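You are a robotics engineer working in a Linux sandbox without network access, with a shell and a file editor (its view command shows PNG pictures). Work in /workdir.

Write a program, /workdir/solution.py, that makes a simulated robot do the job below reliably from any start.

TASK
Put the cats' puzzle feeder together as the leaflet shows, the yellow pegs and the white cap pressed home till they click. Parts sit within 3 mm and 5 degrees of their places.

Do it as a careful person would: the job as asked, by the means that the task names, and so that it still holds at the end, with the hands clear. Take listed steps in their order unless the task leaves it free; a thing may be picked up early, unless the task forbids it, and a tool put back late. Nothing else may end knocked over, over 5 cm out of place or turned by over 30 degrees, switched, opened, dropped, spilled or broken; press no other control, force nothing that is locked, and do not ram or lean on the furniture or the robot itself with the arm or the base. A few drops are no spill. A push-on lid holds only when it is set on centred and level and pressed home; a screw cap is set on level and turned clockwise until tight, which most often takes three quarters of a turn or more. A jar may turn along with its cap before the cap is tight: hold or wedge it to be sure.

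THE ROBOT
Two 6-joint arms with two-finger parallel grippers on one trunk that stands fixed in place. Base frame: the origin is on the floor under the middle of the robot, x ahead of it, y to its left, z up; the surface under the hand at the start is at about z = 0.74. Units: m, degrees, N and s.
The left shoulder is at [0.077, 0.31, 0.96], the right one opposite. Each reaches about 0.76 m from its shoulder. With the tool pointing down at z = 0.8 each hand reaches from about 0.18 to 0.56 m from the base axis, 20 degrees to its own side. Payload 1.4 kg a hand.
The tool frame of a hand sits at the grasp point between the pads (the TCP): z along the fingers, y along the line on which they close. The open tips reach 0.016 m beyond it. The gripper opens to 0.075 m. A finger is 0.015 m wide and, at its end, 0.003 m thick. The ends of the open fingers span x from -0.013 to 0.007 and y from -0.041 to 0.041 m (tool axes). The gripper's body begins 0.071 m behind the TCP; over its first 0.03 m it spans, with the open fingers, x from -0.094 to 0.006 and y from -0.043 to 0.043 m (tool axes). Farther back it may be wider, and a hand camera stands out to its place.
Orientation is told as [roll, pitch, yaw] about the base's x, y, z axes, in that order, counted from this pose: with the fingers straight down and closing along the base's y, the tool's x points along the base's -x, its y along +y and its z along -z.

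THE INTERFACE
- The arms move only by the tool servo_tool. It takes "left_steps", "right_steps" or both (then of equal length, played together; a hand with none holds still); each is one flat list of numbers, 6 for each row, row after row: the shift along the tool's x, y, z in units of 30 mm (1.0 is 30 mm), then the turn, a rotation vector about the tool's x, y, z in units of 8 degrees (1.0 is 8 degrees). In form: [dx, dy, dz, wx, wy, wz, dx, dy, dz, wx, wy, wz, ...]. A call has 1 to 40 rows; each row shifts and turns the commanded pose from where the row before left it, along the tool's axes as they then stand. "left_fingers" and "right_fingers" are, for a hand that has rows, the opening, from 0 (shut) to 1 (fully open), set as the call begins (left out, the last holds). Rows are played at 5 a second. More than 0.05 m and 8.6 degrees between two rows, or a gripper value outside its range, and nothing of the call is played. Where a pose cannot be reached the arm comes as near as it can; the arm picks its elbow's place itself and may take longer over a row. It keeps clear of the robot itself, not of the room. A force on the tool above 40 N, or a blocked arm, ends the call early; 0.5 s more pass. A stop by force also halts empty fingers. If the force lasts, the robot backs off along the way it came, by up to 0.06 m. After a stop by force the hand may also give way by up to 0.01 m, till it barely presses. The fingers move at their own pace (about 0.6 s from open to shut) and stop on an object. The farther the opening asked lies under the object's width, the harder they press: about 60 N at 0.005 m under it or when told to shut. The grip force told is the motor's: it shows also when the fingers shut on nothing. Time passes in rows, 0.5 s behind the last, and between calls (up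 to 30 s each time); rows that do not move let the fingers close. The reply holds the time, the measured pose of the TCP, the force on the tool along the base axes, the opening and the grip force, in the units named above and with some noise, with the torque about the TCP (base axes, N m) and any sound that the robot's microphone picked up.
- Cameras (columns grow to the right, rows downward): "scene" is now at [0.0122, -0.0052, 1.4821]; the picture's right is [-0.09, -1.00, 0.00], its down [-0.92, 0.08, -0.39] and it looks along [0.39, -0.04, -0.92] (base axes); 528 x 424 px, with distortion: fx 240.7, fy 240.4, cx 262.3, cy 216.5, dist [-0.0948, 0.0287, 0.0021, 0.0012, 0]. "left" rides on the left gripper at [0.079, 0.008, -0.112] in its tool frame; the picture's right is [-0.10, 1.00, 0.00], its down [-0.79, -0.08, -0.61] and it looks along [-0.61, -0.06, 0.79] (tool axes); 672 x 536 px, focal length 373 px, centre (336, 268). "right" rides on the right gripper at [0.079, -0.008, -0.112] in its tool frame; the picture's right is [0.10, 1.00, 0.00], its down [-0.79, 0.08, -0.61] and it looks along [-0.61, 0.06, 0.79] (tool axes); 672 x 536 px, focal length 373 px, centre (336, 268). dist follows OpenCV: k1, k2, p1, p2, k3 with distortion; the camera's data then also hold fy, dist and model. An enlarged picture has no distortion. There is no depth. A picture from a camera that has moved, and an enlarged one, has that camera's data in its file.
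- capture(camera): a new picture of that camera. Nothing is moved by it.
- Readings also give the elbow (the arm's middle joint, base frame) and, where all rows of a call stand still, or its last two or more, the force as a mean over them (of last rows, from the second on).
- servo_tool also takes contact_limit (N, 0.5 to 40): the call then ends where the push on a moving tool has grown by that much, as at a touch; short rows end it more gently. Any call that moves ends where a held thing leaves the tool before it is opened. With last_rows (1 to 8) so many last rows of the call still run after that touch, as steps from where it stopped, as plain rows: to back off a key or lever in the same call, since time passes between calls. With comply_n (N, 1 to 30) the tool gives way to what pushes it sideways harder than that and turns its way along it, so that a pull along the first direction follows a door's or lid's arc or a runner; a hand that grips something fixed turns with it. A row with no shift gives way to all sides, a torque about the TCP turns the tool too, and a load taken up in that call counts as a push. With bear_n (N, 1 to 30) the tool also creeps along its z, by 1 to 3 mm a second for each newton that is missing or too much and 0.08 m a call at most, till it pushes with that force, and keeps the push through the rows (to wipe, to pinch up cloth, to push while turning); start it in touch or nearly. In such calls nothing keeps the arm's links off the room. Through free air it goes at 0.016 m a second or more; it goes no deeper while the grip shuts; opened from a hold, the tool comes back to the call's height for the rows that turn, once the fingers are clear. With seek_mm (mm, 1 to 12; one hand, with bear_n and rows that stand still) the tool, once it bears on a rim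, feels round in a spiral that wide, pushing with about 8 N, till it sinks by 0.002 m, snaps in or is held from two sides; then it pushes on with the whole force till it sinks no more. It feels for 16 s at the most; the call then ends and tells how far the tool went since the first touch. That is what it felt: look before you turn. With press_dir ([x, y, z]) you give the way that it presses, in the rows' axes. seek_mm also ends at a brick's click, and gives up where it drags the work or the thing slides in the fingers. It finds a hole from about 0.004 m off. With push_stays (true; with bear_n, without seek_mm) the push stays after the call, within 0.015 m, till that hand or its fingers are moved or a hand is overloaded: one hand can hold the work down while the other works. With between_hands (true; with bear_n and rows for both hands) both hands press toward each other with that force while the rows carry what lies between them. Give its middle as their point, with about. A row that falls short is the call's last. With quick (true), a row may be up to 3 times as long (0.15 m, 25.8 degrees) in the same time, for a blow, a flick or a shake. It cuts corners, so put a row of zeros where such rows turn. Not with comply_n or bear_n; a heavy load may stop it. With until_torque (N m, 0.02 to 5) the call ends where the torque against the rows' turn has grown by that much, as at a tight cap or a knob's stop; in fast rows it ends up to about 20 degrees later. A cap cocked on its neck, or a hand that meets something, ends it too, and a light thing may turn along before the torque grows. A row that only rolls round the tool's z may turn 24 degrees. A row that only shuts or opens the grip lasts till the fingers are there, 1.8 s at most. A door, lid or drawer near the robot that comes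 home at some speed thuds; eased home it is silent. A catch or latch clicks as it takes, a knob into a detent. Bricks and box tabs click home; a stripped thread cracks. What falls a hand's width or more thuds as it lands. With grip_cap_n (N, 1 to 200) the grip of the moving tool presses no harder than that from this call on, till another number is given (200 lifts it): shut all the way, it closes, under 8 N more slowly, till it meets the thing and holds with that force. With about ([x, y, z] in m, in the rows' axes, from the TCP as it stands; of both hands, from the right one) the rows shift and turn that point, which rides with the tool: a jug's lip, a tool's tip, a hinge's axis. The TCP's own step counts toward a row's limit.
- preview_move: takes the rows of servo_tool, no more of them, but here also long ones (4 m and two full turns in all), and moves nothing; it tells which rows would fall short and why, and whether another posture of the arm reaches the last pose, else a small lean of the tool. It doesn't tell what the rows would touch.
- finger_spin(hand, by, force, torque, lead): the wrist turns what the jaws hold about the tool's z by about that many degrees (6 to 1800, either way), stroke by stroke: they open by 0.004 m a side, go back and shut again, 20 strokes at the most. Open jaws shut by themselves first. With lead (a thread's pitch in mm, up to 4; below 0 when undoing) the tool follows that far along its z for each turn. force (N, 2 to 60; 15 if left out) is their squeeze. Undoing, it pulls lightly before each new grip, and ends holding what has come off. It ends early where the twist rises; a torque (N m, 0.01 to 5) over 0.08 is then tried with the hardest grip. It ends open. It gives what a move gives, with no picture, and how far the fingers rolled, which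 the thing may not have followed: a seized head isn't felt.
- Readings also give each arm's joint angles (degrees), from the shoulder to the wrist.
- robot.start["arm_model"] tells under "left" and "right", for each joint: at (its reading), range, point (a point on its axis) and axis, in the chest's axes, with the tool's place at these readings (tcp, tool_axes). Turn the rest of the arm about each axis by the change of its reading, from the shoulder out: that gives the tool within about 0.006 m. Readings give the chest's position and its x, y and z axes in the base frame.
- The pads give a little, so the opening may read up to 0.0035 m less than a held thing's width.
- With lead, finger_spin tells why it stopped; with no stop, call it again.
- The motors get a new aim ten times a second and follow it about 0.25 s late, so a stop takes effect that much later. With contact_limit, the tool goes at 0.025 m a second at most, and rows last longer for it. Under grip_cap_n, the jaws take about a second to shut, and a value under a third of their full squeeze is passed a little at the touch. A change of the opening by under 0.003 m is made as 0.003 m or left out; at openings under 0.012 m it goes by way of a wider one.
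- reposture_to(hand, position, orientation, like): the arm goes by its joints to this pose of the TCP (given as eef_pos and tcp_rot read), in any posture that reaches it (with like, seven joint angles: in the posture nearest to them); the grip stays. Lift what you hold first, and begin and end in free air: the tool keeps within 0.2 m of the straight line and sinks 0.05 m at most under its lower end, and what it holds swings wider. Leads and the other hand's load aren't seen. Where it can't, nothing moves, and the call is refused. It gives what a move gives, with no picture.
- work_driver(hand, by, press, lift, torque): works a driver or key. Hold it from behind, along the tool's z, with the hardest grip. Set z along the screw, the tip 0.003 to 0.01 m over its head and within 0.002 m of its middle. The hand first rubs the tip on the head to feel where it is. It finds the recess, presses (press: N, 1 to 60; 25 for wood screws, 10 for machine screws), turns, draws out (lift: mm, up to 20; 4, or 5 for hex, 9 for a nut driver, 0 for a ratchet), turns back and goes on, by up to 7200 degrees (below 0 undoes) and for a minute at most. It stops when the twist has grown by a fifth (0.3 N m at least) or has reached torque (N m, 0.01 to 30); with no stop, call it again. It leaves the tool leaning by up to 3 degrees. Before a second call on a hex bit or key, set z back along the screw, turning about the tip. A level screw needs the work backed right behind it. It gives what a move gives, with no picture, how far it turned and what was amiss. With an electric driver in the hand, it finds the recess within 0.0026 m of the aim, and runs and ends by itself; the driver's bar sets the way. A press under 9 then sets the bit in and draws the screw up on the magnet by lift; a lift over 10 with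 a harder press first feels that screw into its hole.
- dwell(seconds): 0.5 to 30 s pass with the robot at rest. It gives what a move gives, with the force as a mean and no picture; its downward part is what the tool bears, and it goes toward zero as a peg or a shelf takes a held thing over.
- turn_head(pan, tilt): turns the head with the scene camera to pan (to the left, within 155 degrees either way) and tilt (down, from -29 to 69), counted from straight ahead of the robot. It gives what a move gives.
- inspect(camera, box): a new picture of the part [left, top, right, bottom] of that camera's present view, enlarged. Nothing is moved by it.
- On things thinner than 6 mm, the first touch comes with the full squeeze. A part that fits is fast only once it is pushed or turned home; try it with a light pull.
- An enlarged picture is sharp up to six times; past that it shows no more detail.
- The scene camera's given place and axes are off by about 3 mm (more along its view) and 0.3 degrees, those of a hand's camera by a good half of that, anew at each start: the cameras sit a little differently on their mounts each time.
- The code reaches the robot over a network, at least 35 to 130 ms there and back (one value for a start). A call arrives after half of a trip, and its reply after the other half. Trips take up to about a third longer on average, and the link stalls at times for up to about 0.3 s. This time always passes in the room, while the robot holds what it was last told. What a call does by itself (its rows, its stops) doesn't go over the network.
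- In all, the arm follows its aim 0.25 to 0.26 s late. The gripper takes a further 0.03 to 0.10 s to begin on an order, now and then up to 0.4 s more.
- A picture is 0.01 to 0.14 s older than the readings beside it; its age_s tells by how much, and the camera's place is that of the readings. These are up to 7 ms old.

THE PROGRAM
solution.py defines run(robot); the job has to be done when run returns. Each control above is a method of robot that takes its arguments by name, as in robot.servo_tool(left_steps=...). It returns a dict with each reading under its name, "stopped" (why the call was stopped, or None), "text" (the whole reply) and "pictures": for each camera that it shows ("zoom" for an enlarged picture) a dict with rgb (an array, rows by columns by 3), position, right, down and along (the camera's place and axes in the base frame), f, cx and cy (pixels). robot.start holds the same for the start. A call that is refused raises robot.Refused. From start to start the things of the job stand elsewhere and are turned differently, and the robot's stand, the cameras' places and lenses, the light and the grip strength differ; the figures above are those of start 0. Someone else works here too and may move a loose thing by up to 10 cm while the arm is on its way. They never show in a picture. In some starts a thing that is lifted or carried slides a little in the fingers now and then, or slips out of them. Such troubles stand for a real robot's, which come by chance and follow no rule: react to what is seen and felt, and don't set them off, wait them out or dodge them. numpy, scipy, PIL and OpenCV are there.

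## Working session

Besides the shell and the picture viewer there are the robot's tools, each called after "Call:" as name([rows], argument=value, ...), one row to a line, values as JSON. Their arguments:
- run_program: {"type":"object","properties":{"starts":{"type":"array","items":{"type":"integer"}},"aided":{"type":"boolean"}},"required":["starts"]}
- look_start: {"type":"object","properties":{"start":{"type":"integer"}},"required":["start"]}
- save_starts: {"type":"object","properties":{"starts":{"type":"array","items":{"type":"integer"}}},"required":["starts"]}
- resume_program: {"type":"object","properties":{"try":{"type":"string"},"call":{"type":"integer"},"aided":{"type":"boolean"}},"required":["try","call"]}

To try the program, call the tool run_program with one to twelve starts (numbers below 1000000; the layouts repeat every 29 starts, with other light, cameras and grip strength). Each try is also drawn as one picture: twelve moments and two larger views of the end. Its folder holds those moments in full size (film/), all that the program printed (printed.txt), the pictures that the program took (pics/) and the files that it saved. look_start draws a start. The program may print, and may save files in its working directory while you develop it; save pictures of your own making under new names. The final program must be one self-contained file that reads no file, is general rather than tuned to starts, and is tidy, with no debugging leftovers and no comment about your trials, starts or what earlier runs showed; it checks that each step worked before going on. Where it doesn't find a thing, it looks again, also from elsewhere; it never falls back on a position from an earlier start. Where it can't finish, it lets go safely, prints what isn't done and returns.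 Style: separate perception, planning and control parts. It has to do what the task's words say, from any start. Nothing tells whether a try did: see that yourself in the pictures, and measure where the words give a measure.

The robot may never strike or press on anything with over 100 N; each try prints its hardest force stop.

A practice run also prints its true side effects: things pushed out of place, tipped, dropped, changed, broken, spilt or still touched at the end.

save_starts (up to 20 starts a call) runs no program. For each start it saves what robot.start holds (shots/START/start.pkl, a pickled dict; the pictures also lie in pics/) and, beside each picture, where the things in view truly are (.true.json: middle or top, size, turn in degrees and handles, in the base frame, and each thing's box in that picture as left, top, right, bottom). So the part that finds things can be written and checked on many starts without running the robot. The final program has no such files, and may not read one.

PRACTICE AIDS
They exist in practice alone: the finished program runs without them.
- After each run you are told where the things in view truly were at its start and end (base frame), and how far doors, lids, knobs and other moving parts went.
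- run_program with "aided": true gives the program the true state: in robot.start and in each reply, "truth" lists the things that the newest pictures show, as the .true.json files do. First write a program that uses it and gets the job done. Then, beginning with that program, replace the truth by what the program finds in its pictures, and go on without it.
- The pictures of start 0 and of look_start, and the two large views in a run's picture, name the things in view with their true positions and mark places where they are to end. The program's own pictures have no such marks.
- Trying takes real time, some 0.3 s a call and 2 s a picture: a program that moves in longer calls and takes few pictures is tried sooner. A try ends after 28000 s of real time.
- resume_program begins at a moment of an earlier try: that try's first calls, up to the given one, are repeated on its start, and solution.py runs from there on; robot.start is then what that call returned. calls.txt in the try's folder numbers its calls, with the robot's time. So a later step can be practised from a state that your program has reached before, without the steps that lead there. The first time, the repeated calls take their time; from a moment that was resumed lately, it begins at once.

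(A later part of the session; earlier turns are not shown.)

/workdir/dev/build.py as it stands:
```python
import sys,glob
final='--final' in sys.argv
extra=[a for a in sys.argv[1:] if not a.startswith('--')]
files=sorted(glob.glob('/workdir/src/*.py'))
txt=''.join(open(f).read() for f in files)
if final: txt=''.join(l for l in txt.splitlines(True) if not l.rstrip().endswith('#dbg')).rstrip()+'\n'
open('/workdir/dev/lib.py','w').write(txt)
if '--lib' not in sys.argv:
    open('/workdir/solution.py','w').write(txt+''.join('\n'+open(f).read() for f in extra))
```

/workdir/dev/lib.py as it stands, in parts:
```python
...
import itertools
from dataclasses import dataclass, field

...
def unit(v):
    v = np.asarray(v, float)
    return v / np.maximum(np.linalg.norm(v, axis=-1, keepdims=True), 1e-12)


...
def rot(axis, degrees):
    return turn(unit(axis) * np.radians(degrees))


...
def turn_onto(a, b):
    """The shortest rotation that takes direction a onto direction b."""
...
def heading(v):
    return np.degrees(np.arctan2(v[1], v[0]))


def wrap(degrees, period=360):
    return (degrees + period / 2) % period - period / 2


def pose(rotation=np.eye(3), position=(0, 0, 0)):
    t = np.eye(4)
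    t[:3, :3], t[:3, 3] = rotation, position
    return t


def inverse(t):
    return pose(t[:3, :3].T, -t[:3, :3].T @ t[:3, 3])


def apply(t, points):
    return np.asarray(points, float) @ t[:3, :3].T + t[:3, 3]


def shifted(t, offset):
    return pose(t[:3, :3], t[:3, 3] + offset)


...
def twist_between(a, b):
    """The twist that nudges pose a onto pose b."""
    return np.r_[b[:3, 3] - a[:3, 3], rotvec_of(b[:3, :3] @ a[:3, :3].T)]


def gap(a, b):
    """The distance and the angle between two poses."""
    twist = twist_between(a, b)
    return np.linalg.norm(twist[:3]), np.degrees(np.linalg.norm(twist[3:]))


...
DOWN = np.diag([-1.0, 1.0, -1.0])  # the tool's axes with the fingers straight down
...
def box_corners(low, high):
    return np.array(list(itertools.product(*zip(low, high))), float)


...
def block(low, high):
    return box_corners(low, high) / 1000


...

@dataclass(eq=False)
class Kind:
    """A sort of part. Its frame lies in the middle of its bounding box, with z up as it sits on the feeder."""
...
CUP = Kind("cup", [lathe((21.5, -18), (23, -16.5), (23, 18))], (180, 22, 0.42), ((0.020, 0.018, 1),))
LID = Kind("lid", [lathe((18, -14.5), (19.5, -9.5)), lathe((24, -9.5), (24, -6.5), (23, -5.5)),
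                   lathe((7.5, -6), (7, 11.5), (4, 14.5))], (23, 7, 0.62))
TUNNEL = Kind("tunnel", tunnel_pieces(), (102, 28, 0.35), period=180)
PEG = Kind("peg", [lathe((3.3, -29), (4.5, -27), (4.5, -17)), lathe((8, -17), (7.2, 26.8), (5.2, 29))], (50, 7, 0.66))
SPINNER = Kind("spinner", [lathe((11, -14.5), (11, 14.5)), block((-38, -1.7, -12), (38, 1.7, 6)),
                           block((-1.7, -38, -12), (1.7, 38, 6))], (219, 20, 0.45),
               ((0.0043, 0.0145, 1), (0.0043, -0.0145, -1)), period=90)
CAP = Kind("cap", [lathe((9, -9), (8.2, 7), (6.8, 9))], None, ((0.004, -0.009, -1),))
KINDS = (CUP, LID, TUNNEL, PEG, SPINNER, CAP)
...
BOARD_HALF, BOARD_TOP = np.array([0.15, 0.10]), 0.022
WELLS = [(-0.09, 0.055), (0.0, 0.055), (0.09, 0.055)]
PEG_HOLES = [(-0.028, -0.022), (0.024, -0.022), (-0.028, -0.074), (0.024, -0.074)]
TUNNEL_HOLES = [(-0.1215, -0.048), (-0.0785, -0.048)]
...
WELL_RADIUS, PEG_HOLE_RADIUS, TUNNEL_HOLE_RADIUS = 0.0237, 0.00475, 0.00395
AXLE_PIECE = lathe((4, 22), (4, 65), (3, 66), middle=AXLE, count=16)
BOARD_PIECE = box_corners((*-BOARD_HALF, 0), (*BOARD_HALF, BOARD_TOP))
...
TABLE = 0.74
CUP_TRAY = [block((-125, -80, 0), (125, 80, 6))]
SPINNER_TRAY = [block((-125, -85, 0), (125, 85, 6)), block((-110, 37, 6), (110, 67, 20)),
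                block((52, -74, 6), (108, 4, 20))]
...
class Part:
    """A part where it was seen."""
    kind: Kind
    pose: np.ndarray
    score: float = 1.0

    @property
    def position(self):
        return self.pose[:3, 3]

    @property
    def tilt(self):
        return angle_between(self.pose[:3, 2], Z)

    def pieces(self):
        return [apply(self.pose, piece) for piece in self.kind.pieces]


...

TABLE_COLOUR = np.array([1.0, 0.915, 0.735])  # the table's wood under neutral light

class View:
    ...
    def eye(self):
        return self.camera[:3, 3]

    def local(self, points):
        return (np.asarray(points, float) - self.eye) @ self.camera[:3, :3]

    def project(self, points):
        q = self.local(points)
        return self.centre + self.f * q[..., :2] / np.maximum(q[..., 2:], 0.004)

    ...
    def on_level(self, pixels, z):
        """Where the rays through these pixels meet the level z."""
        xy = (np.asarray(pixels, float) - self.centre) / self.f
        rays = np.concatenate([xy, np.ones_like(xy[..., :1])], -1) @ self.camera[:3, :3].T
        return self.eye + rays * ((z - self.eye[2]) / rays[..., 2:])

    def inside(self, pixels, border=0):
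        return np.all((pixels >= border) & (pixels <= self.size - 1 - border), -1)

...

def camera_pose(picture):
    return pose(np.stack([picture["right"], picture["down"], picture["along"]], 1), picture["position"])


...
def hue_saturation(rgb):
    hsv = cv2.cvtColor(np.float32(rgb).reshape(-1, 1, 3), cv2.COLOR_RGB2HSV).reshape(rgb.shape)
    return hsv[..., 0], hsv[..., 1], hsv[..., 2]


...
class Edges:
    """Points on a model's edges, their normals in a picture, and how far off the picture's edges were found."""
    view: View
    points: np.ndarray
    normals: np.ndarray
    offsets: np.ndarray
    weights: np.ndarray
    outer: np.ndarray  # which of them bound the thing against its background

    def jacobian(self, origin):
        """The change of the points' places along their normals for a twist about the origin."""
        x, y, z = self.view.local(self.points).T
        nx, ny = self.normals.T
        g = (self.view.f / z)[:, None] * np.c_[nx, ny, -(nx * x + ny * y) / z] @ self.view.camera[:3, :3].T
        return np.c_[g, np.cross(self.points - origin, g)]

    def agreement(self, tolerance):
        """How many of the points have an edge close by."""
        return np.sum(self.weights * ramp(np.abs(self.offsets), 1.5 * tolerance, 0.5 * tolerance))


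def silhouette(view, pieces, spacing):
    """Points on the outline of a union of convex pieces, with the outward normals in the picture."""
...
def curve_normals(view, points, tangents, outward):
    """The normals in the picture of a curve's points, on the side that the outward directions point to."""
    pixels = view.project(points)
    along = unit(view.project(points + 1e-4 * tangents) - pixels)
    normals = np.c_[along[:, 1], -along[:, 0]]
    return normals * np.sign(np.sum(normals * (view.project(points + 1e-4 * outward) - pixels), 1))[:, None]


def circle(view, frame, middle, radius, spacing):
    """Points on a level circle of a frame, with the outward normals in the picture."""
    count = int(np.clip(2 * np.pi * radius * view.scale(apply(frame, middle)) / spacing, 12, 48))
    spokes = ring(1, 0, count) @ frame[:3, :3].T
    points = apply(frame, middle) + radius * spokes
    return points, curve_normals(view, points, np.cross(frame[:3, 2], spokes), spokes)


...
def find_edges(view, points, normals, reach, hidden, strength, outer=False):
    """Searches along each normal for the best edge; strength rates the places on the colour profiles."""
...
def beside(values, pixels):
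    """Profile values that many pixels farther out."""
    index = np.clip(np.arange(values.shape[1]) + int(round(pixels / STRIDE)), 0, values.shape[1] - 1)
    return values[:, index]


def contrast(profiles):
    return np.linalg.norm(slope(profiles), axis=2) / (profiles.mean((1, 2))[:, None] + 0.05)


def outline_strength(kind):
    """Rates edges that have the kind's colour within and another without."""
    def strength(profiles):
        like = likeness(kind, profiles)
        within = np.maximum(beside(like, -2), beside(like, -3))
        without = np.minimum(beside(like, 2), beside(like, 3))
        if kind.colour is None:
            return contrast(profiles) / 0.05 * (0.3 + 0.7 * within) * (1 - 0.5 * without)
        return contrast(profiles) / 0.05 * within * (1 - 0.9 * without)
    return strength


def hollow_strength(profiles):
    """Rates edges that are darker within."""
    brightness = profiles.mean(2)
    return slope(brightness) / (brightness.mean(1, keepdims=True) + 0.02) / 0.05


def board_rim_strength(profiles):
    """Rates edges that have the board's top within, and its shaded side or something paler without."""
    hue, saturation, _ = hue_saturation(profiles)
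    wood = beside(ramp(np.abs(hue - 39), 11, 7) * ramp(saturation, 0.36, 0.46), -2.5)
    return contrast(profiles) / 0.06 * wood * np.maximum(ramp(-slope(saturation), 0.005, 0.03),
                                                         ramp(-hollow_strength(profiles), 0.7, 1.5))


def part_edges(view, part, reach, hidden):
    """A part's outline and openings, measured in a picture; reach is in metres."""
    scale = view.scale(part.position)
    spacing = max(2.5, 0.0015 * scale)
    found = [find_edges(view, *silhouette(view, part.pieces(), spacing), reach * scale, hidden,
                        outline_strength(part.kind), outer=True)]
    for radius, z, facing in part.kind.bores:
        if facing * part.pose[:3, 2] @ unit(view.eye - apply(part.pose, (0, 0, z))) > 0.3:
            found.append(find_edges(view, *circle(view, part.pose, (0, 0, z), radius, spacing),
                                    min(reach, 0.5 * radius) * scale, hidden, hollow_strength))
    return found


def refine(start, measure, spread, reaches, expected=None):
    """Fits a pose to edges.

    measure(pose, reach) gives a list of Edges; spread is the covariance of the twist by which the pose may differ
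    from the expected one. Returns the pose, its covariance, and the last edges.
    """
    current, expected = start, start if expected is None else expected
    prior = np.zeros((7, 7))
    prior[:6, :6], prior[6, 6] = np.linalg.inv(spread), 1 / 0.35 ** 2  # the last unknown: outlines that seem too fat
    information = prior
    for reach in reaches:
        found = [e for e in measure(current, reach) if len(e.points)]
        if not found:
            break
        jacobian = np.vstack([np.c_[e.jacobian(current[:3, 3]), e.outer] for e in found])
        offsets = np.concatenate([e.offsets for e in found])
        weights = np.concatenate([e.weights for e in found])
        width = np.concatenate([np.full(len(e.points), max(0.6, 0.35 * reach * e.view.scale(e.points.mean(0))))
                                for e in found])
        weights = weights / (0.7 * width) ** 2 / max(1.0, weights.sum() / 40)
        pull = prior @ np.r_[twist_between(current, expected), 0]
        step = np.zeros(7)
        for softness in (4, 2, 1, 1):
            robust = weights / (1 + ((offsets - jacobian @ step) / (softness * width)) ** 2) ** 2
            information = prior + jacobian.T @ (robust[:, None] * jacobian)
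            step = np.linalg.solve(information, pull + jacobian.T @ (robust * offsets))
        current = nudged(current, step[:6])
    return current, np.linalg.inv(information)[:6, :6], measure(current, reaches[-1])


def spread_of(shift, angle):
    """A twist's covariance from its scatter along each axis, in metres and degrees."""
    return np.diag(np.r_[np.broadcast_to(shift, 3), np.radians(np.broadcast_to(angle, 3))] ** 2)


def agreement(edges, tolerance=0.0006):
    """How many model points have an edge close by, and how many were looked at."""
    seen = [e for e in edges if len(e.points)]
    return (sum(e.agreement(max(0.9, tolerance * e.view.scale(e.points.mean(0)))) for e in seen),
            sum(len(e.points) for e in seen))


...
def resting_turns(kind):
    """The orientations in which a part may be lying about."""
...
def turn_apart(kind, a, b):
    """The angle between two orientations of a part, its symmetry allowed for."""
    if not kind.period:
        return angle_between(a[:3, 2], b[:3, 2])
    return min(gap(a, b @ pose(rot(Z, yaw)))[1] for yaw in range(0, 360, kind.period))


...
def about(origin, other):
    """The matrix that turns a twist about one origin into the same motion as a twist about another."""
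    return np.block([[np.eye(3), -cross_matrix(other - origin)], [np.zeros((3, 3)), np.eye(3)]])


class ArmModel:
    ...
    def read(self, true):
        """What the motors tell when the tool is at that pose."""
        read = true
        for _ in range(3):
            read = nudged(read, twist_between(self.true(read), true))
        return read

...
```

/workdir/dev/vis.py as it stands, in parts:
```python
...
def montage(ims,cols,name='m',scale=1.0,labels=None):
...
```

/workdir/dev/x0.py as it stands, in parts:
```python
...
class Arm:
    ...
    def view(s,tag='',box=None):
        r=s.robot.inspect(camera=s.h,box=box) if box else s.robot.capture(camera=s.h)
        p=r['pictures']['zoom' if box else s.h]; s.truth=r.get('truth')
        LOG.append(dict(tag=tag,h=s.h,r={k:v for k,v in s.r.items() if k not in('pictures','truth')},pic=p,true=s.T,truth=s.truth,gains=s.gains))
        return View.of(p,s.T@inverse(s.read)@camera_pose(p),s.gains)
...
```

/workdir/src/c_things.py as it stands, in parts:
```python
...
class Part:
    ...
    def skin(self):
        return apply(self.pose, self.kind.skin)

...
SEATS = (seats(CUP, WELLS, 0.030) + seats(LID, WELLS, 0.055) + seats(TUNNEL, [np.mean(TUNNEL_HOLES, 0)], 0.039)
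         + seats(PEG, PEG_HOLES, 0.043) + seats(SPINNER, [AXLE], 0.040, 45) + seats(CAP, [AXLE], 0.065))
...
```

```bash
cd /workdir; python3 - <<'E'
p='src/d_vision.py'; s=open(p).read()
a=s.index('TABLE_COLOUR'); b=s.index('    @property\n    def eye')
s=s[:a]+'''TABLE_COLOUR = np.array([0.70, 0.64, 0.515])  # the table's wood under neutral light


@dataclass(eq=False)
class View:
    """A picture without distortion (colours from 0 to 1), with its camera's pose, focal length and centre."""
    rgb: np.ndarray
    camera: np.ndarray
    f: float
    centre: np.ndarray

    @classmethod
    def of(cls, picture, camera, gains=(1, 1, 1)):
        rgb = cv2.GaussianBlur(picture["rgb"].astype(np.float32) * np.float32(gains) / 255, (0, 0), 0.6)
        return cls(rgb, camera, picture["f"], np.array([picture["cx"], picture["cy"]], float))

    @property
    def size(self):
        return np.array(self.rgb.shape[1::-1])

'''+s[b:]
a=s.index('def camera_pose'); b=s.index('@dataclass\nclass Edges')
s=s[:a].rstrip()+'''

    def crop(self, point, radius):
        """The part of the view round a point, and its window in the picture."""
        middle, half = self.project(point), radius * self.scale(point)
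        low = np.clip(np.floor(middle - half), 0, self.size - 8).astype(int)
        high = np.clip(np.ceil(middle + half), low + 8, self.size).astype(int)
        window = np.s_[low[1]:high[1], low[0]:high[0]]
        return View(self.rgb[window], self.camera, self.f, self.centre - low), window

    def ground(self):
        """Where each pixel's ray meets the table's level."""
        return self.on_level(np.stack(np.meshgrid(*map(np.arange, self.size)), -1), TABLE)


def camera_pose(picture):
    return pose(np.stack([picture["right"], picture["down"], picture["along"]], 1), picture["position"])


def stitch(tiles, f=1100):
    """One picture from enlarged tiles of one camera."""
    lows = np.array([(-t["cx"] / t["f"], -t["cy"] / t["f"]) for t in tiles])
    highs = lows + [np.array(t["rgb"].shape[1::-1]) / t["f"] for t in tiles]
    centre, (width, height) = -lows.min(0) * f, ((highs.max(0) - lows.min(0)) * f).astype(int)
    rgb = np.zeros((height, width, 3), np.uint8)
    for tile, low in zip(tiles, lows):
        placing = np.c_[np.eye(2) * f / tile["f"], centre + low * f]
        cv2.warpAffine(tile["rgb"], placing, (width, height), rgb, cv2.INTER_LINEAR, cv2.BORDER_TRANSPARENT)
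    return dict(tiles[0], rgb=rgb, f=f, cx=centre[0], cy=centre[1])


def white_balance(pixels):
    """The gains that give the table's wood, which most of these pixels show, its neutral colour."""
    pixels = pixels[pixels.sum(1) >= np.percentile(pixels.sum(1), 25)].astype(float) + 0.004
    return TABLE_COLOUR / np.median(pixels / pixels[:, :1], 0) / np.median(pixels[:, 0])


def ramp(value, low, high):
    return np.clip((value - low) / (high - low), 0, 1)


def hsv(rgb):
    """Hue (degrees), saturation and value."""
    return np.moveaxis(cv2.cvtColor(np.float32(rgb).reshape(1, -1, 3), cv2.COLOR_RGB2HSV).reshape(rgb.shape), -1, 0)


def hue_near(hue, middle, tolerance):
    return ramp(np.abs(wrap(hue - middle)), tolerance + 2, tolerance - 2)


def likeness(kind, colours):
    """How much colours (hue, saturation and value) look like a kind of part, from 0 to 1."""
    hue, saturation, value = colours
    if kind.colour is None:
        return ramp(saturation, 0.23, 0.13) * ramp(value, 0.42, 0.52)
    middle, tolerance, least = kind.colour
    like = hue_near(hue, middle, tolerance) * ramp(saturation, least - 0.08, least + 0.08)
    if kind is CUP:  # its glossy wall mirrors the wood
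        like = np.maximum(like, hue_near(hue, 150, 35) * ramp(saturation, 0.16, 0.26) * ramp(hue, 100, 150))
    return like * ramp(value, 0.03, 0.07)


'''+s[b:]
a=s.index('def outline_strength'); b=s.index('def hollow_strength')
s=s[:a]+'''def outline_strength(kind):
    """Rates edges, and the higher where they have the kind's colour within and another without."""
    def strength(profiles):
        like = likeness(kind, hsv(profiles))
        within = np.maximum(beside(like, -2), beside(like, -3))
        without = np.minimum(beside(like, 2), beside(like, 3))
        if kind is CAP:  # its sides take on the colour of what it stands on
            return contrast(profiles) / 0.03 * (0.6 + 0.4 * within) * (1 - 0.5 * without)
        return contrast(profiles) / 0.05 * (0.25 + 0.75 * within) * (1 - 0.9 * without)
    return strength


'''+s[b:]
s=s.replace('''    hue, saturation, _ = hue_saturation(profiles)
    wood = beside(ramp(np.abs(hue - 39), 11, 7) * ramp''','''    hue, saturation, _ = hsv(profiles)
    wood = beside(hue_near(hue, 39, 9) * ramp''')
a=s.index('    for radius, z, facing in part.kind.bores'); b=s.index('def refine')
s=s[:a]+'''    for radius, z, facing, darker in part.kind.rims:
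        if facing * part.pose[:3, 2] @ unit(view.eye - apply(part.pose, (0, 0, z))) > 0.3:
            found.append(find_edges(view, *circle(view, part.pose, (0, 0, z), radius, spacing),
                                    min(reach, 0.5 * radius) * scale, hidden,
                                    lambda profiles: darker * hollow_strength(profiles)))
    return found


'''+s[b:]
s=s.replace("    outer: np.ndarray  # which of them bound the thing against its background\n","    outer: np.ndarray  # which of them bound the thing against its background\n    trust: float = 1.0  # how much they count in a fit\n")
s=s.replace("weights = np.concatenate([e.weights for e in found])","weights = np.concatenate([e.weights * e.trust for e in found])")
open(p,'w').write(s)
E
cat > src/e_finding.py <<'E'
# ======================================================================================================================
# Perception: finding the board, the trays and the parts
# ======================================================================================================================

WORK_LOW, WORK_HIGH = np.array([0.16, -0.72]), np.array([0.86, 0.72])  # the part of the table that is searched
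SHELVES = 0.78  # nothing beyond this x is within reach
CELL = 0.004  # the grain of the plan view


def plan_points(cells):
    return WORK_LOW + np.asarray(cells)[..., ::-1] * CELL


def plan_cells(points):
    return (np.asarray(points)[..., 1::-1] - WORK_LOW[::-1]) / CELL


def plan_view(view, z):
    """The picture redrawn from straight above for things at the level z; rows run along x, columns along y."""
    x, y = np.meshgrid(*(np.arange(low, high, CELL) for low, high in zip(WORK_LOW, WORK_HIGH)), indexing="ij")
    pixels = view.project(np.stack([x, y, np.full_like(x, z)], -1))
    return view.colours(pixels) * view.inside(pixels)[..., None]


def largest_patch(mask):
    """The corners of the convex hull round the largest patch of a plan view's mask, on the table."""
    count, labels, stats, _ = cv2.connectedComponentsWithStats(
        cv2.morphologyEx(np.uint8(mask), cv2.MORPH_OPEN, np.ones((3, 3))))
    if count < 2:
        return np.zeros((0, 3)), 0
    patch = 1 + np.argmax(stats[1:, cv2.CC_STAT_AREA])
    corners = plan_points(cv2.convexHull(cv2.findNonZero(np.uint8(labels == patch)))[:, 0])
    return np.c_[corners, np.full(len(corners), TABLE)], stats[patch, cv2.CC_STAT_AREA] * CELL ** 2


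def find_table(view):
    hue, saturation, value = hsv(plan_view(view, TABLE))
    return largest_patch((np.abs(hue - 42) < 9) & (np.abs(saturation - 0.27) < 0.1) & (value > 0.3))[0]


def find_walls(view):
    """The shelves at the back and the upright leaflet, as convex pieces."""
    _, saturation, value = hsv(plan_view(view, TABLE))
    paper = np.uint8((saturation < 0.17) & (value > 0.5))
    paper[:int((0.62 - WORK_LOW[0]) / CELL)] = 0
    foot, area = largest_patch(cv2.morphologyEx(paper, cv2.MORPH_CLOSE, np.ones((3, 3))))
    shelves = box_corners((SHELVES, -1, TABLE), (1.2, 1, TABLE + 0.13))
    return [shelves] + [np.vstack([foot, foot + 0.3 * Z])] * (area > 0.003)


def find_rectangle(evidence, half):
    """The level pose on the table at which a rectangle of that half size best covers the evidence, and its score."""
    size = int(np.linalg.norm(half) / CELL) + 5
    x, y = np.meshgrid(*[np.arange(-size, size + 1) * CELL] * 2, indexing="ij")
    best = (-np.inf, None)
    for yaw in range(0, 180, 3):
        c, s = np.cos(np.radians(yaw)), np.sin(np.radians(yaw))
        beyond = np.maximum(np.abs(c * x + s * y) - half[0], np.abs(c * y - s * x) - half[1])
        kernel = np.float32(ramp(beyond, CELL / 2, -CELL / 2) * 2 - (beyond < 3 * CELL))
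        fit = cv2.filter2D(np.float32(evidence), -1, kernel / (4 * half[0] * half[1] / CELL ** 2),
                           borderType=cv2.BORDER_CONSTANT)
        _, cover, _, cell = cv2.minMaxLoc(fit)
        if cover > best[0]:
            best = (cover, pose(rot(Z, yaw), (*plan_points(cell), TABLE)))
    return best[1], best[0]


def rectangle_rim(view, frame, half, z, spacing=0.006):
    """Points on a level rectangle of a frame, with the outward normals in the picture."""
    points, outward = [], []
    for axis, sign in itertools.product((0, 1), (1, -1)):
        along = np.arange(-half[1 - axis] + spacing, half[1 - axis] - spacing / 2, spacing)
        side = np.full((len(along), 3), z)
        side[:, axis], side[:, 1 - axis] = sign * half[axis], along
        points.append(side)
        outward.append(np.tile(sign * frame[:3, axis], (len(along), 1)))
    points, outward = apply(frame, np.vstack(points)), np.vstack(outward)
    return points, curve_normals(view, points, np.cross(frame[:3, 2], outward), outward)


def board_circles(view, board, spacing=2.5):
    openings = ([(middle, WELL_RADIUS) for middle in WELLS] + [(middle, PEG_HOLE_RADIUS) for middle in PEG_HOLES]
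                + [(middle, TUNNEL_HOLE_RADIUS) for middle in TUNNEL_HOLES])
    circles = [circle(view, board, (*middle, BOARD_TOP), radius, spacing) for middle, radius in openings]
    return np.vstack([c[0] for c in circles]), np.vstack([c[1] for c in circles])


def board_edges(view, board, seated, reach, hidden):
    """The board's holes and rim and the outlines of the parts seated on it, measured in a picture."""
    found, hidden = [], hidden.copy()
    parts = sorted((seat.within(board) for seat in seated), key=lambda p: np.linalg.norm(p.position - view.eye))
    for part in parts:
        if view.local(part.position)[2] > 0.05 and view.inside(view.project(part.position), -40):
            if part.kind not in (SPINNER, CAP):  # the spinner may have turned
                found += [replace(e, trust=0.15) for e in part_edges(view, part, reach, hidden)]
            hidden |= view.cover(part.pieces(), 3)
    if not any(part.kind is SPINNER for part in parts):
        hidden |= view.cover([apply(board, AXLE_PIECE)], 3)
    middle = view.on_level(view.centre, TABLE)
    nearest = apply(board, np.clip(apply(inverse(board), middle), (*-BOARD_HALF, 0), (*BOARD_HALF, 0)))
    reach = reach * view.f / max(np.linalg.norm(nearest - view.eye), 0.15)
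    rim = find_edges(view, *rectangle_rim(view, board, BOARD_HALF, BOARD_TOP), reach, hidden, board_rim_strength)
    holes = find_edges(view, *board_circles(view, board), reach, hidden, hollow_strength)
    return found + [holes, replace(rim, trust=0.5)]


def fit_board(view, guess, seated, hidden, spread, reaches=(0.008, 0.005, 0.003, 0.002, 0.0015)):
    """Fits the board near a guess. Returns its pose and the share of the edges that were found."""
    board, _, edges = refine(guess, lambda b, reach: board_edges(view, b, seated, reach, hidden), spread, reaches)
    found, looked = agreement(edges, 0.001)
    return board, found / (looked + 20)


def find_board(view, seated, hidden):
    """The board's pose, or None."""
    hue, saturation, value = hsv(plan_view(view, TABLE + BOARD_TOP))
    wood = hue_near(hue, 39, 7) * ramp(saturation, 0.38, 0.48) * ramp(value, 0.15, 0.25)
    wood = np.maximum(wood, 0.6 * ramp(saturation, 0.38, 0.48))  # or parts on it
    guess, cover = find_rectangle(wood, BOARD_HALF)
    spread = spread_of((0.01, 0.01, 1e-5), (1e-3, 1e-3, 5))
    board, share = max((fit_board(view, guess @ pose(rot(Z, yaw)), seated, hidden, spread) for yaw in (0, 180)),
                       key=lambda fit: fit[1])
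    return board if cover > 0.3 and share > 0.5 else None


def level_camera(view, board):
    """The correction of a camera's pose (in its own frame) that puts the empty board level and on the table."""
    seen, _ = fit_board(view, board, [], view.cover([]), spread_of(0.004, (0.35, 0.35, 2)), (0.003, 0.002, 0.0015))
    levelled = pose(turn_onto(seen[:3, 2], Z) @ seen[:3, :3], (*seen[:2, 3], TABLE))
    return inverse(view.camera) @ levelled @ inverse(seen) @ view.camera


def find_trays(view):
    """The convex pieces of the trays."""
    hue, saturation, value = hsv(plan_view(view, TABLE + 0.006))
    dark = (value < 0.45) & (value > 0.08) & ((saturation < 0.14) | ((np.abs(hue - 205) < 50) & (saturation < 0.4)))
    evidence = np.float32(dark) + cv2.morphologyEx(np.float32(dark), cv2.MORPH_CLOSE, np.ones((19, 19))) * ~dark * 0.7
    evidence[:int((0.25 - WORK_LOW[0]) / CELL)] = 0
    hue, saturation, _ = hsv(plan_view(view, TABLE + 0.02))
    rack = hue_near(hue, 30, 6) * ramp(saturation, 0.38, 0.46) * ramp(saturation, 0.72, 0.64)
    probes = np.array([(x, 0.051, 0) for x in np.linspace(-0.1, 0.1, 15)]
                      + [(0.08, y, 0) for y in np.linspace(-0.065, -0.005, 6)])
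    pieces = []
    for _ in range(2):
        frame, cover = find_rectangle(evidence, (0.125, 0.0825))
        if cover < 0.45:
            break
        rim = cv2.convexHull(np.int32(plan_cells(apply(frame, block((-135, -95, 0), (135, 95, 0))))))
        cv2.fillConvexPoly(evidence, rim, 0)
        turned = [frame @ pose(rot(Z, yaw)) for yaw in (0, 180)]
        wood = [map_coordinates(rack, plan_cells(apply(f, probes)).T[::-1], order=1).mean() for f in turned]
        model = SPINNER_TRAY if max(wood) > 0.25 else CUP_TRAY
        frame = fit_tray(view, turned[int(np.argmax(wood))], model)
        pieces += [apply(frame, piece) for piece in model]
    return pieces


def fit_tray(view, guess, model):
    def measure(frame, reach):
        points, normals = silhouette(view, [apply(frame, model[0])], 6)
        return [find_edges(view, points, normals, reach * view.scale(frame[:3, 3]), view.cover([]), hollow_strength)]
    return refine(guess, measure, spread_of((0.01, 0.01, 1e-5), (1e-3, 1e-3, 5)), (0.01, 0.006, 0.003, 0.002))[0]


def match(view, kind, poses, evidence, reach):
    """Slides each pose across the picture to where the part best covers the evidence (1 for, -1 against, 0 hidden).

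    Returns (gain, pose) pairs, best first; the gain is in pixels.
    """
    middle = np.mean([p[:3, 3] for p in poses], 0)
    scale = view.scale(middle)
    shrink = min(1.0, 28 / (kind.radius * scale))
    spread = max(np.linalg.norm(p[:3, 3] - middle) for p in poses)
    half, slide = int((kind.radius + spread) * 1.35 * scale * shrink) + 3, int(reach * scale * shrink) + 1
    centre = view.project(middle)
    size = 2 * (half + slide) + 1
    to_patch = np.c_[np.eye(2) * shrink, half + slide - centre * shrink]
    patch = cv2.warpAffine(np.float32(evidence), to_patch, (size, size), flags=cv2.INTER_LINEAR)
    results = []
    for candidate in poses:
        shape = np.zeros((2 * half + 1, 2 * half + 1), np.uint8)
        for piece in kind.pieces:
            corners = (view.project(apply(candidate, piece)) - centre) * shrink + half
            cv2.fillConvexPoly(shape, cv2.convexHull(np.int32(corners * 16)), 1, shift=4)
        margin = cv2.dilate(shape, np.ones((5, 5), np.uint8)) - shape
        fit = (cv2.matchTemplate(patch, np.float32(shape), cv2.TM_CCORR)
               - 0.5 * cv2.matchTemplate(np.maximum(patch, 0), np.float32(margin), cv2.TM_CCORR))
        _, gain, _, cell = cv2.minMaxLoc(fit)
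        offset = view.camera[:3, :2] @ ((np.array(cell) - slide) / shrink / scale)
        results.append((gain / shrink ** 2, shifted(candidate, offset)))
    return sorted(results, key=lambda r: -r[0])


def varied(kind, ranked, count=6):
    """The best matches that differ from each other."""
    chosen, least = [], ranked[0][0] - 0.25 * abs(ranked[0][0])
    for gain, candidate in ranked:
        if len(chosen) == count or (gain < least and kind is not CAP):
            break
        if all(turn_apart(kind, candidate, c) > 16 or gap(candidate, c)[0] > 0.01 for c in chosen):
            chosen.append(candidate)
    return chosen


def colour_evidence(kind, like, hidden):
    return (2 * like - 1 if kind is not CAP else 1.3 * like - 0.3) * ~hidden


def coverage(view, part, like, hidden):
    """The share of a part's unhidden pixels that have its colour."""
    mask = view.cover(part.pieces()) & ~hidden
    return float(like[mask].mean()) if mask.any() else 0.0


def rating(view, part, edges, like, hidden, tolerance):
    """How well a part explains the picture, from 0 to 1."""
    found, looked = agreement(edges, tolerance)
    return 0.6 * found / (looked + 4) + 0.4 * coverage(view, part, like, hidden)


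def height_of(points, supports):
    """The height of the table, or of the box on it, under each point."""
    heights = np.full(len(points), TABLE)
    for box in supports:
        sides = np.array([box[4] - box[0], box[2] - box[0]])[:, :2]
        shares = (points[:, :2] - box[0, :2]) @ sides.T / np.sum(sides ** 2, 1)
        heights = np.where(np.all((shares > 0.02) & (shares < 0.98), 1), np.maximum(heights, box[:, 2].max()), heights)
    return heights


def rest(view, part, supports):
    """Slides a part along the line of sight till it stands on what is under it."""
    points, sight = part.skin(), unit(part.position - view.eye)
    if part.kind in (PEG, TUNNEL) and part.tilt < 8:
        pins = part.kind.skin[:, 2] < -0.0172  # they may stand in holes, and only the table bears them
    else:
        pins = np.zeros(len(points), bool)

    def sunk(step):
        moved = points + step * sight
        return np.sort(np.where(pins, TABLE, height_of(moved, supports)) - moved[:, 2])[-len(moved) // 100 - 1]
    steps = np.arange(0.04, -0.04, -0.0005)
    lowest = next((step for step in steps if sunk(step) < 0.001), 0.0)
    return shifted(part.pose, (lowest - 0.0012) * sight)


def fit_loose(view, kind, guess, like, hidden, supports):
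    """Fits a part that lies about."""
    def measure(candidate, reach):
        return part_edges(view, Part(kind, candidate), reach, hidden)
    sight = unit(guess[:3, 3] - view.eye)
    spread = spread_of(0.005, 8)
    spread[:3, :3] -= np.outer(sight, sight) * (0.005 ** 2 - 0.001 ** 2)
    current = refine(guess, measure, spread, (0.004, 0.003, 0.002) if kind is not CAP else (0.002, 0.002))[0]
    current, _, edges = refine(rest(view, Part(kind, current), supports), measure, spread, (0.002, 0.0015, 0.001))
    return Part(kind, current, rating(view, Part(kind, current), edges, like, hidden, 0.001))


def find_parts(view, kinds, ignored, supports):
    """The loose parts of these kinds that a picture shows outside the ignored pixels."""
    colours = hsv(view.rgb)
    likes = {kind: likeness(kind, colours) * ~ignored for kind in KINDS}
    patches = {kind: cv2.erode(np.uint8(likes[kind] > 0.6), np.ones((3, 3))) > 0 for kind in KINDS if kind is not CAP}
    parts = []
    for kind in kinds:
        others = ignored | np.any([patch for other, patch in patches.items() if other is not kind], 0)
        if kind is CAP:  # gleams on the other parts are white, too
            others |= view.cover([piece for part in parts for piece in part.pieces()], 2)
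        parts += find_kind(view, kind, likes[kind] * ~others, others, supports)
    return parts


def find_kind(view, kind, like, others, supports):
    """Explains the patches of a kind's colour by parts, the largest patch first."""
    parts, unexplained = [], cv2.morphologyEx(np.uint8(like > 0.5), cv2.MORPH_OPEN, np.ones((3, 3)))
    for _ in range(12):
        count, labels, stats, middles = cv2.connectedComponentsWithStats(unexplained)
        if count < 2:
            break
        patch = 1 + np.argmax(stats[1:, cv2.CC_STAT_AREA])
        spot = view.on_level(middles[patch], TABLE + 0.015)
        if stats[patch, cv2.CC_STAT_AREA] < 0.25 * kind.area * view.scale(spot) ** 2:
            break
        reach = np.clip(stats[patch, 2:4].max() / view.scale(spot) / 2 - 0.3 * kind.radius, 0.012, 0.08)
        near, window = view.crop(spot, 1.4 * kind.radius + reach + 0.01)
        ranked = match(near, kind, [pose(turned, spot) for turned in resting_turns(kind)],
                       colour_evidence(kind, like[window], others[window]), reach)
        part = max((fit_loose(near, kind, guess, like[window], others[window], supports) for guess in varied(kind, ranked)),
                   key=lambda p: p.score - 0.0004 * p.tilt * (kind is not PEG))
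        covered = near.cover(part.pieces(), 2)
        if part.score > 0.5 and unexplained[window][covered].sum() > 0.3 * kind.area * view.scale(spot) ** 2:
            parts.append(part)
            like[window][covered] = unexplained[window][covered] = 0
            others[window] |= near.cover(part.pieces())
        else:
            unexplained[labels == patch] = 0
    return parts


@dataclass
class Scene:
    """What stands where."""
    board: np.ndarray
    seated: list  # of SEATS
    loose: list
    trays: list
    walls: list
    table: np.ndarray

    def supports(self):
        return self.trays + [apply(self.board, BOARD_PIECE)]

    def feeder(self):
        """The convex pieces of what stands on the board."""
        return [apply(self.board, AXLE_PIECE)] + [p for seat in self.seated for p in seat.within(self.board).pieces()]

    def irrelevant(self, view):
        """The pixels in which no loose part is looked for."""
        ground = view.ground()
        beyond = (ground[..., 0] > SHELVES + 0.02) | (np.abs(ground[..., 1]) > WORK_HIGH[1])
        margin = 0.002 * view.scale(self.board[:3, 3])
        above_table = np.vstack([self.table, self.table + 0.04 * Z])
        return beyond | ~view.cover([above_table]) | view.cover(self.feeder() + self.walls[1:], margin)


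def still_seated(view, board, seated):
    """Those of the seated parts that the picture doesn't show to be gone."""
    colours, present, nearer = hsv(view.rgb), [], view.cover([])
    for seat in sorted(seated, key=lambda s: np.linalg.norm(s.within(board).position - view.eye)):
        part = seat.within(board)
        shown = view.cover(part.pieces()) & ~nearer
        capped = any(np.allclose(other.position[:2], seat.position[:2]) for other in present)
        if capped or seat.kind.clicks or likeness(seat.kind, colours[:, shown]).sum() >= 0.35 * shown.sum():
            present.append(seat)
            nearer |= shown
    return [seat for seat in seated if seat in present]


def survey(view, seated):
    """The scene in an overview of the table, or None if the board isn't found."""
    board = find_board(view, seated, view.cover([]))
    if board is None:
        return None
    scene = Scene(board, still_seated(view, board, seated), [], find_trays(view), find_walls(view), find_table(view))
    found = find_parts(view, KINDS, scene.irrelevant(view), scene.supports())
    for kind in KINDS:
        count = sum(seat.kind is kind and seat not in scene.seated for seat in SEATS)
        scene.loose += sorted((part for part in found if part.kind is kind), key=lambda p: -p.score)[:count]
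    return scene


E
sed -i 's/^from dataclasses import dataclass, field/from dataclasses import dataclass, replace/' src/a_geometry.py
cd dev; python3 build.py --lib; cat > u1.py <<'E'
from lib import *; from vis import *
NAMES={'treat cup':CUP,'cup lid':LID,'paw tunnel':TUNNEL,'puzzle peg':PEG,'paddle spinner':SPINNER,'axle cap':CAP}
def read_pose(r,h):
    a=r[h+'_tcp_rot']; return pose(rot(Z,a[2])@rot(Y,a[1])@rot(X,a[0])@DOWN,r[h+'_eef_pos'])
def overview(pic):
    v=View.of(pic,camera_pose(pic)); P=plan_view(v,TABLE)[25:140,50:-50].reshape(-1,3)
    return View.of(pic,camera_pose(pic),white_balance(P))
def overlay(v,groups):
    im=np.uint8(np.clip(v.rgb*255,0,255))
    for pcs in groups:
        for p in v.project(silhouette(v,pcs,3)[0]): cv2.circle(im,tuple(int(round(x)) for x in np.clip(p,-9,9999)),1,(255,0,0),-1)
    return im
def load(s): return pickle.load(open(f'/workdir/runs/006_start{s}/log.pkl','rb'))
def scene_of(s):
    L,tr=load(s); v=overview(stitch([l['pic'] for l in L if l['tag']=='tile']))
    B=find_board(v,[],v.cover([])); C=level_camera(v,B); v.camera=v.camera@C
    return v,survey(v,[]),tr,C
if __name__=='__main__':
  ims=[]; S={}
  for s in (1,2,3,4,7,10,13):
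    t=time.time(); v,sc,tr,C=scene_of(s); B=sc.board; S[s]=sc
    T=[t for t in tr if t['name']=='puzzle board'][0]; off=B[:2,3]-T['centre'][:2]
    print(s,'board',np.round(off*1000,1),round(wrap(heading(B[:3,0])-T['yaw']),1),'C',np.round(twist_between(np.eye(4),C)*[1e3,1e3,1e3,57,57,57],1),len(sc.trays),len(sc.walls),len(sc.loose),round(time.time()-t,1))
    for p in sc.loose:
        t0=min([t for t in tr if NAMES.get(t['name']) is p.kind],key=lambda t:np.linalg.norm(p.position-t['centre']))
        e=(p.position-t0['centre']-np.r_[off,0])*1000
        if np.abs(e).max()>3 or abs(p.tilt-t0['tilt'])>5 or p.score<.8: print('   ',p.kind.name,np.round(e,1),round(p.tilt),t0['tilt'],round(p.score,2))
    ims.append(overlay(v,[[p] for p in sc.supports()+sc.walls[1:]+[sc.table]]+[p.pieces() for p in sc.loose])[60:,200:1850])
  montage([ims[0],ims[5]],1)
  pickle.dump({s:(c.board,[(p.kind.name,p.pose) for p in c.loose],c.trays,c.walls,c.table) for s,c in S.items()},open('scenes.pkl','wb'))
E
python3 u1.py
```

```text
Traceback (most recent call last):
  File "/workdir/dev/u1.py", line 21, in <module>
    t=time.time(); v,sc,tr,C=scene_of(s); B=sc.board; S[s]=sc
                             ~~~~~~~~^^^
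  File "/workdir/dev/u1.py", line 17, in scene_of
    return v,survey(v,[]),tr,C
             ~~~~~~^^^^^^
  File "/workdir/dev/lib.py", line 1011, in survey
    scene = Scene(board, still_seated(view, board, seated), [], find_trays(view), find_walls(view), find_table(view))
                                                                                  ~~~~~~~~~~^^^^^^
  File "/workdir/dev/lib.py", line 715, in find_walls
    return [shelves] + [np.vstack([foot, foot + 0.3 * Z])] * (area > 0.003)
                       ~~~~~~~~~~~~~~~~~~~~~~~~~~~~~~~~~~~~^~~~~~~~~~~~~~~~
TypeError: can't multiply sequence by non-int of type 'numpy.bool'
```

```bash
cd /workdir; python3 - <<'E'
p='src/e_finding.py'; s=open(p).read()
s=s.replace("return [shelves] + [np.vstack([foot, foot + 0.3 * Z])] * (area > 0.003)","return [shelves, np.vstack([foot, foot + 0.3 * Z])] if area > 0.003 else [shelves]")
open(p,'w').write(s)
E
cd dev; python3 build.py --lib; python3 u1.py
```

```text
1 board [1.8 3.9] 0.2 C [-0.6 -0.2  3.4 -0.1  0.  -0. ] 4 2 13 5.1
    cup [-3.4 -1.   0. ] 0 0 0.97
    cup [-3.8 -0.6 -0.1] 0 0 0.95
    lid [-2.5 -0.6  0.7] 1 0 0.79
    peg [-3.   2.8  1.3] 89 91 0.85
    peg [-2.8  2.   3.1] 97 91 0.84
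2 board [-0.4  5.8] -0.2 C [-2.   0.5 -1.8  0.1  0.1 -0.1] 4 2 12 5.6
    tunnel [-3.5  2.6  0.8] 2 1 0.88
    peg [-1.7  2.9  3. ] 84 91 0.84
    peg [-2.3  2.1  1.2] 88 91 0.75
3 board [ 0.2 -0.1] -0.2 C [ 0.4  3.6  6.8 -0.1 -0.   0. ] 4 2 13 5.2
    lid [-0.1 -0.9  0.6] 1 0 0.78
    lid [0.3 0.  0.8] 0 0 0.72
    tunnel [-7.6  4.2  2.4] 5 11 0.83
    peg [-3.4  0.7  3.1] 82 91 0.86
    peg [-4.5  2.4  1.2] 88 91 0.85
    peg [-2.6  0.7  0.3] 5 0 0.73
    peg [-8.7  4.5  8.7] 97 91 0.73
    spinner [-3.9  2.1  0.3] 0 0 0.91
    cap [-3.1  3.5  0.7] 2 0 0.79
4 board [ 0.2 -0.3] 0.3 C [ 0.8 -0.   1.9 -0.1 -0.1  0. ] 4 2 13 5.7
    cup [-3.2 -2.1  0. ] 0 0 0.96
    cup [-3.5 -1.8 -0.1] 0 0 0.95
    peg [-1.5  1.1  0.6] 89 91 0.66
7 board [-2.9  0.4] -0.1 C [ 2.5  2.9  0.7  0.2 -0.2  0.1] 4 2 11 6.7
    cup [-3.  -1.8 -0.2] 0 0 0.97
    cup [-4.  -1.5 -0.2] 0 0 0.95
    lid [-2.5 -1.4  0.6] 0 0 0.79
    lid [-2.3 -1.6  0.8] 1 0 0.75
    tunnel [-3.   2.1 -0. ] 1 0 0.87
    peg [-1.7  1.5  1.7] 86 91 0.86
    peg [-3.5  3.   1.1] 92 91 0.8
    peg [-3.1  2.8  2.2] 97 91 0.78
    peg [-1.5  0.4  0.5] 5 0 0.69
10 board [ 0.8 -6.5] -0.6 C [ 1.7  2.9 -1.1  0.2 -0.1  0.1] 4 2 11 8.6
    tunnel [-5.7  2.2 -0. ] 91 90 0.92
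    peg [-3.6  1.8  3.1] 98 91 0.84
    peg [-6.6  1.8  2.7] 94 88 0.83
    peg [-5.9  1.4  0.7] 91 91 0.82
    spinner [-4.7  2.1  0.7] 1 0 0.92
13 board [ 3.8 -1. ] -0.5 C [-1.5  1.3 -0.2  0.1  0.1 -0.1] 4 2 12 6.6
    lid [-1.  -1.3  0.9] 1 0 0.79
    lid [0.8 0.1 1.3] 2 0 0.64
    peg [-4.2  1.3  1. ] 89 91 0.89
    peg [-4.5  4.   2.8] 97 91 0.88
    peg [-2.9  0.9  2.7] 83 91 0.86
    spinner [-3.6  1.6  0.5] 1 0 0.91
    cap [-3.7  2.3  0.7] 5 0 0.8
```

View /workdir/v/m.png

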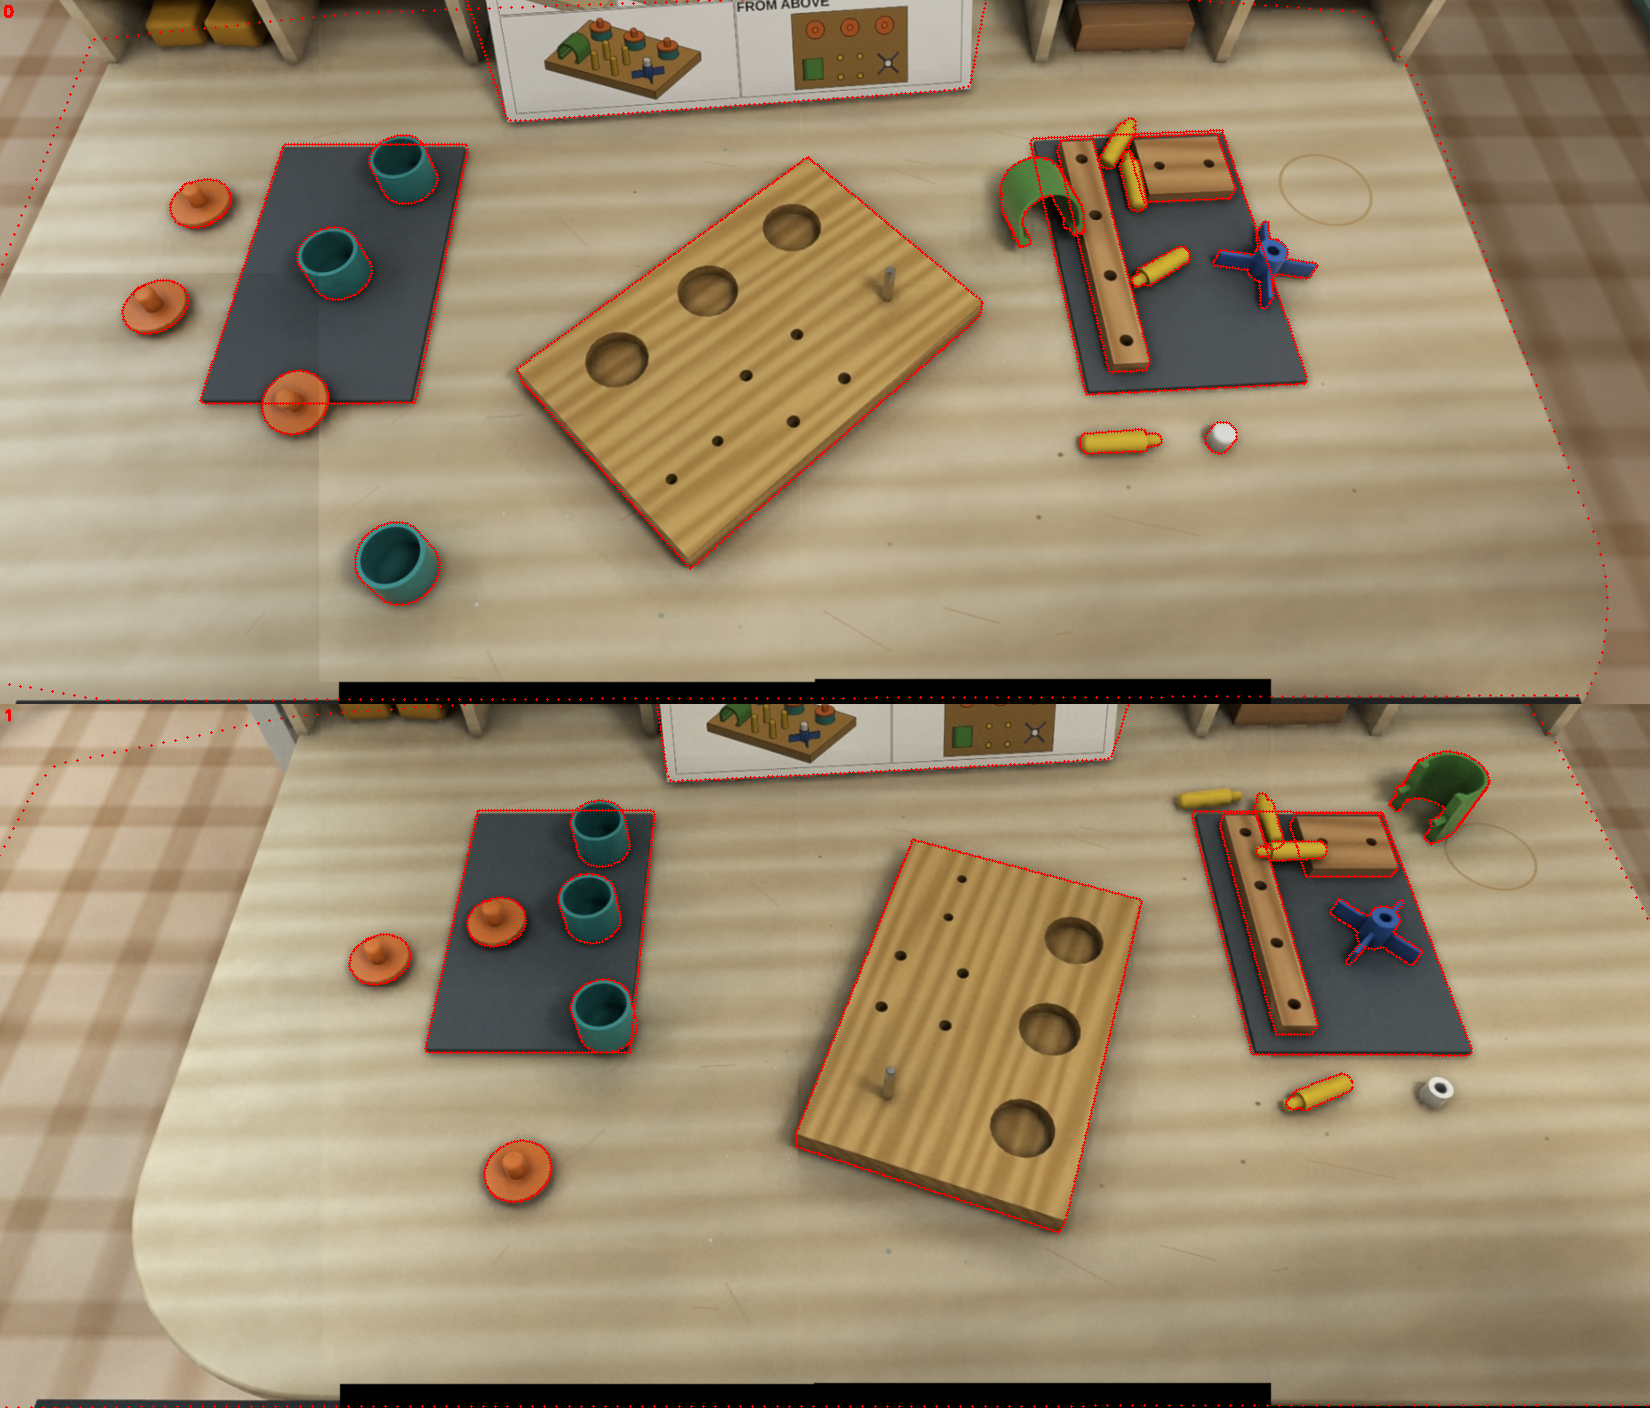

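```bash
cd /workdir/dev; cat > u2.py <<'E'
from u1 import *
ims=[]
for s in (1,2,3,4,7,10,13):
    L,tr=load(s); v=overview(stitch([l['pic'] for l in L if l['tag']=='tile']))
    B=find_board(v,[],v.cover([])); v.camera=v.camera@level_camera(v,B); B=find_board(v,[],v.cover([]))
    T=[t for t in tr if t['name']=='puzzle board'][0]; off=np.r_[B[:2,3]-T['centre'][:2],0]
    h,sa,va=hsv(v.rgb); m=v.cover([apply(B,BOARD_PIECE)*1])
    m=cv2.erode(np.uint8(m),np.ones((9,9)))>0
    print(s,'board h',np.percentile(h[m],[2,50,98]).round(),'s',np.percentile(sa[m],[2,50,98]).round(2))
    for t in tr:
        if t['name'] in('axle cap',) or (t['name']=='puzzle peg' and t['centre'][2]<.749 and t['centre'][0]>.6):
            c,w=v.crop(np.array(t['centre'])+off,.035 if 'peg' in t['name'] else .02); H=hsv(c.rgb); k=NAMES[t['name']]
            im=np.vstack([np.uint8(np.clip(c.rgb*255,0,255)),np.dstack([np.uint8(likeness(k,H)*255)]*3)])
            ims.append(cv2.resize(im,(170,340),interpolation=cv2.INTER_CUBIC))
            if k is PEG: mm=(H[1]>.42)&(H[0]>35); print('    peg h',np.percentile(H[0][mm],[10,50,90]).round(),'s',np.percentile(H[1][mm],[10,50,90]).round(2))
montage(ims,7)
E
python3 u2.py
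```

```text
1 board h [35. 38. 40.] s [0.49 0.54 0.64]
2 board h [34. 39. 40.] s [0.49 0.54 0.65]
3 board h [34. 38. 40.] s [0.48 0.54 0.68]
4 board h [34. 39. 40.] s [0.49 0.54 0.64]
    peg h [41. 46. 48.] s [0.51 0.72 0.75]
7 board h [35. 39. 40.] s [0.49 0.55 0.65]
    peg h [ 43.  86. 103.] s [0.49 0.56 0.77]
10 board h [35. 37. 39.] s [0.5  0.54 0.64]
    peg h [43. 45. 47.] s [0.52 0.73 0.75]
13 board h [34. 38. 40.] s [0.49 0.54 0.65]
    peg h [43. 46. 47.] s [0.53 0.74 0.76]
```

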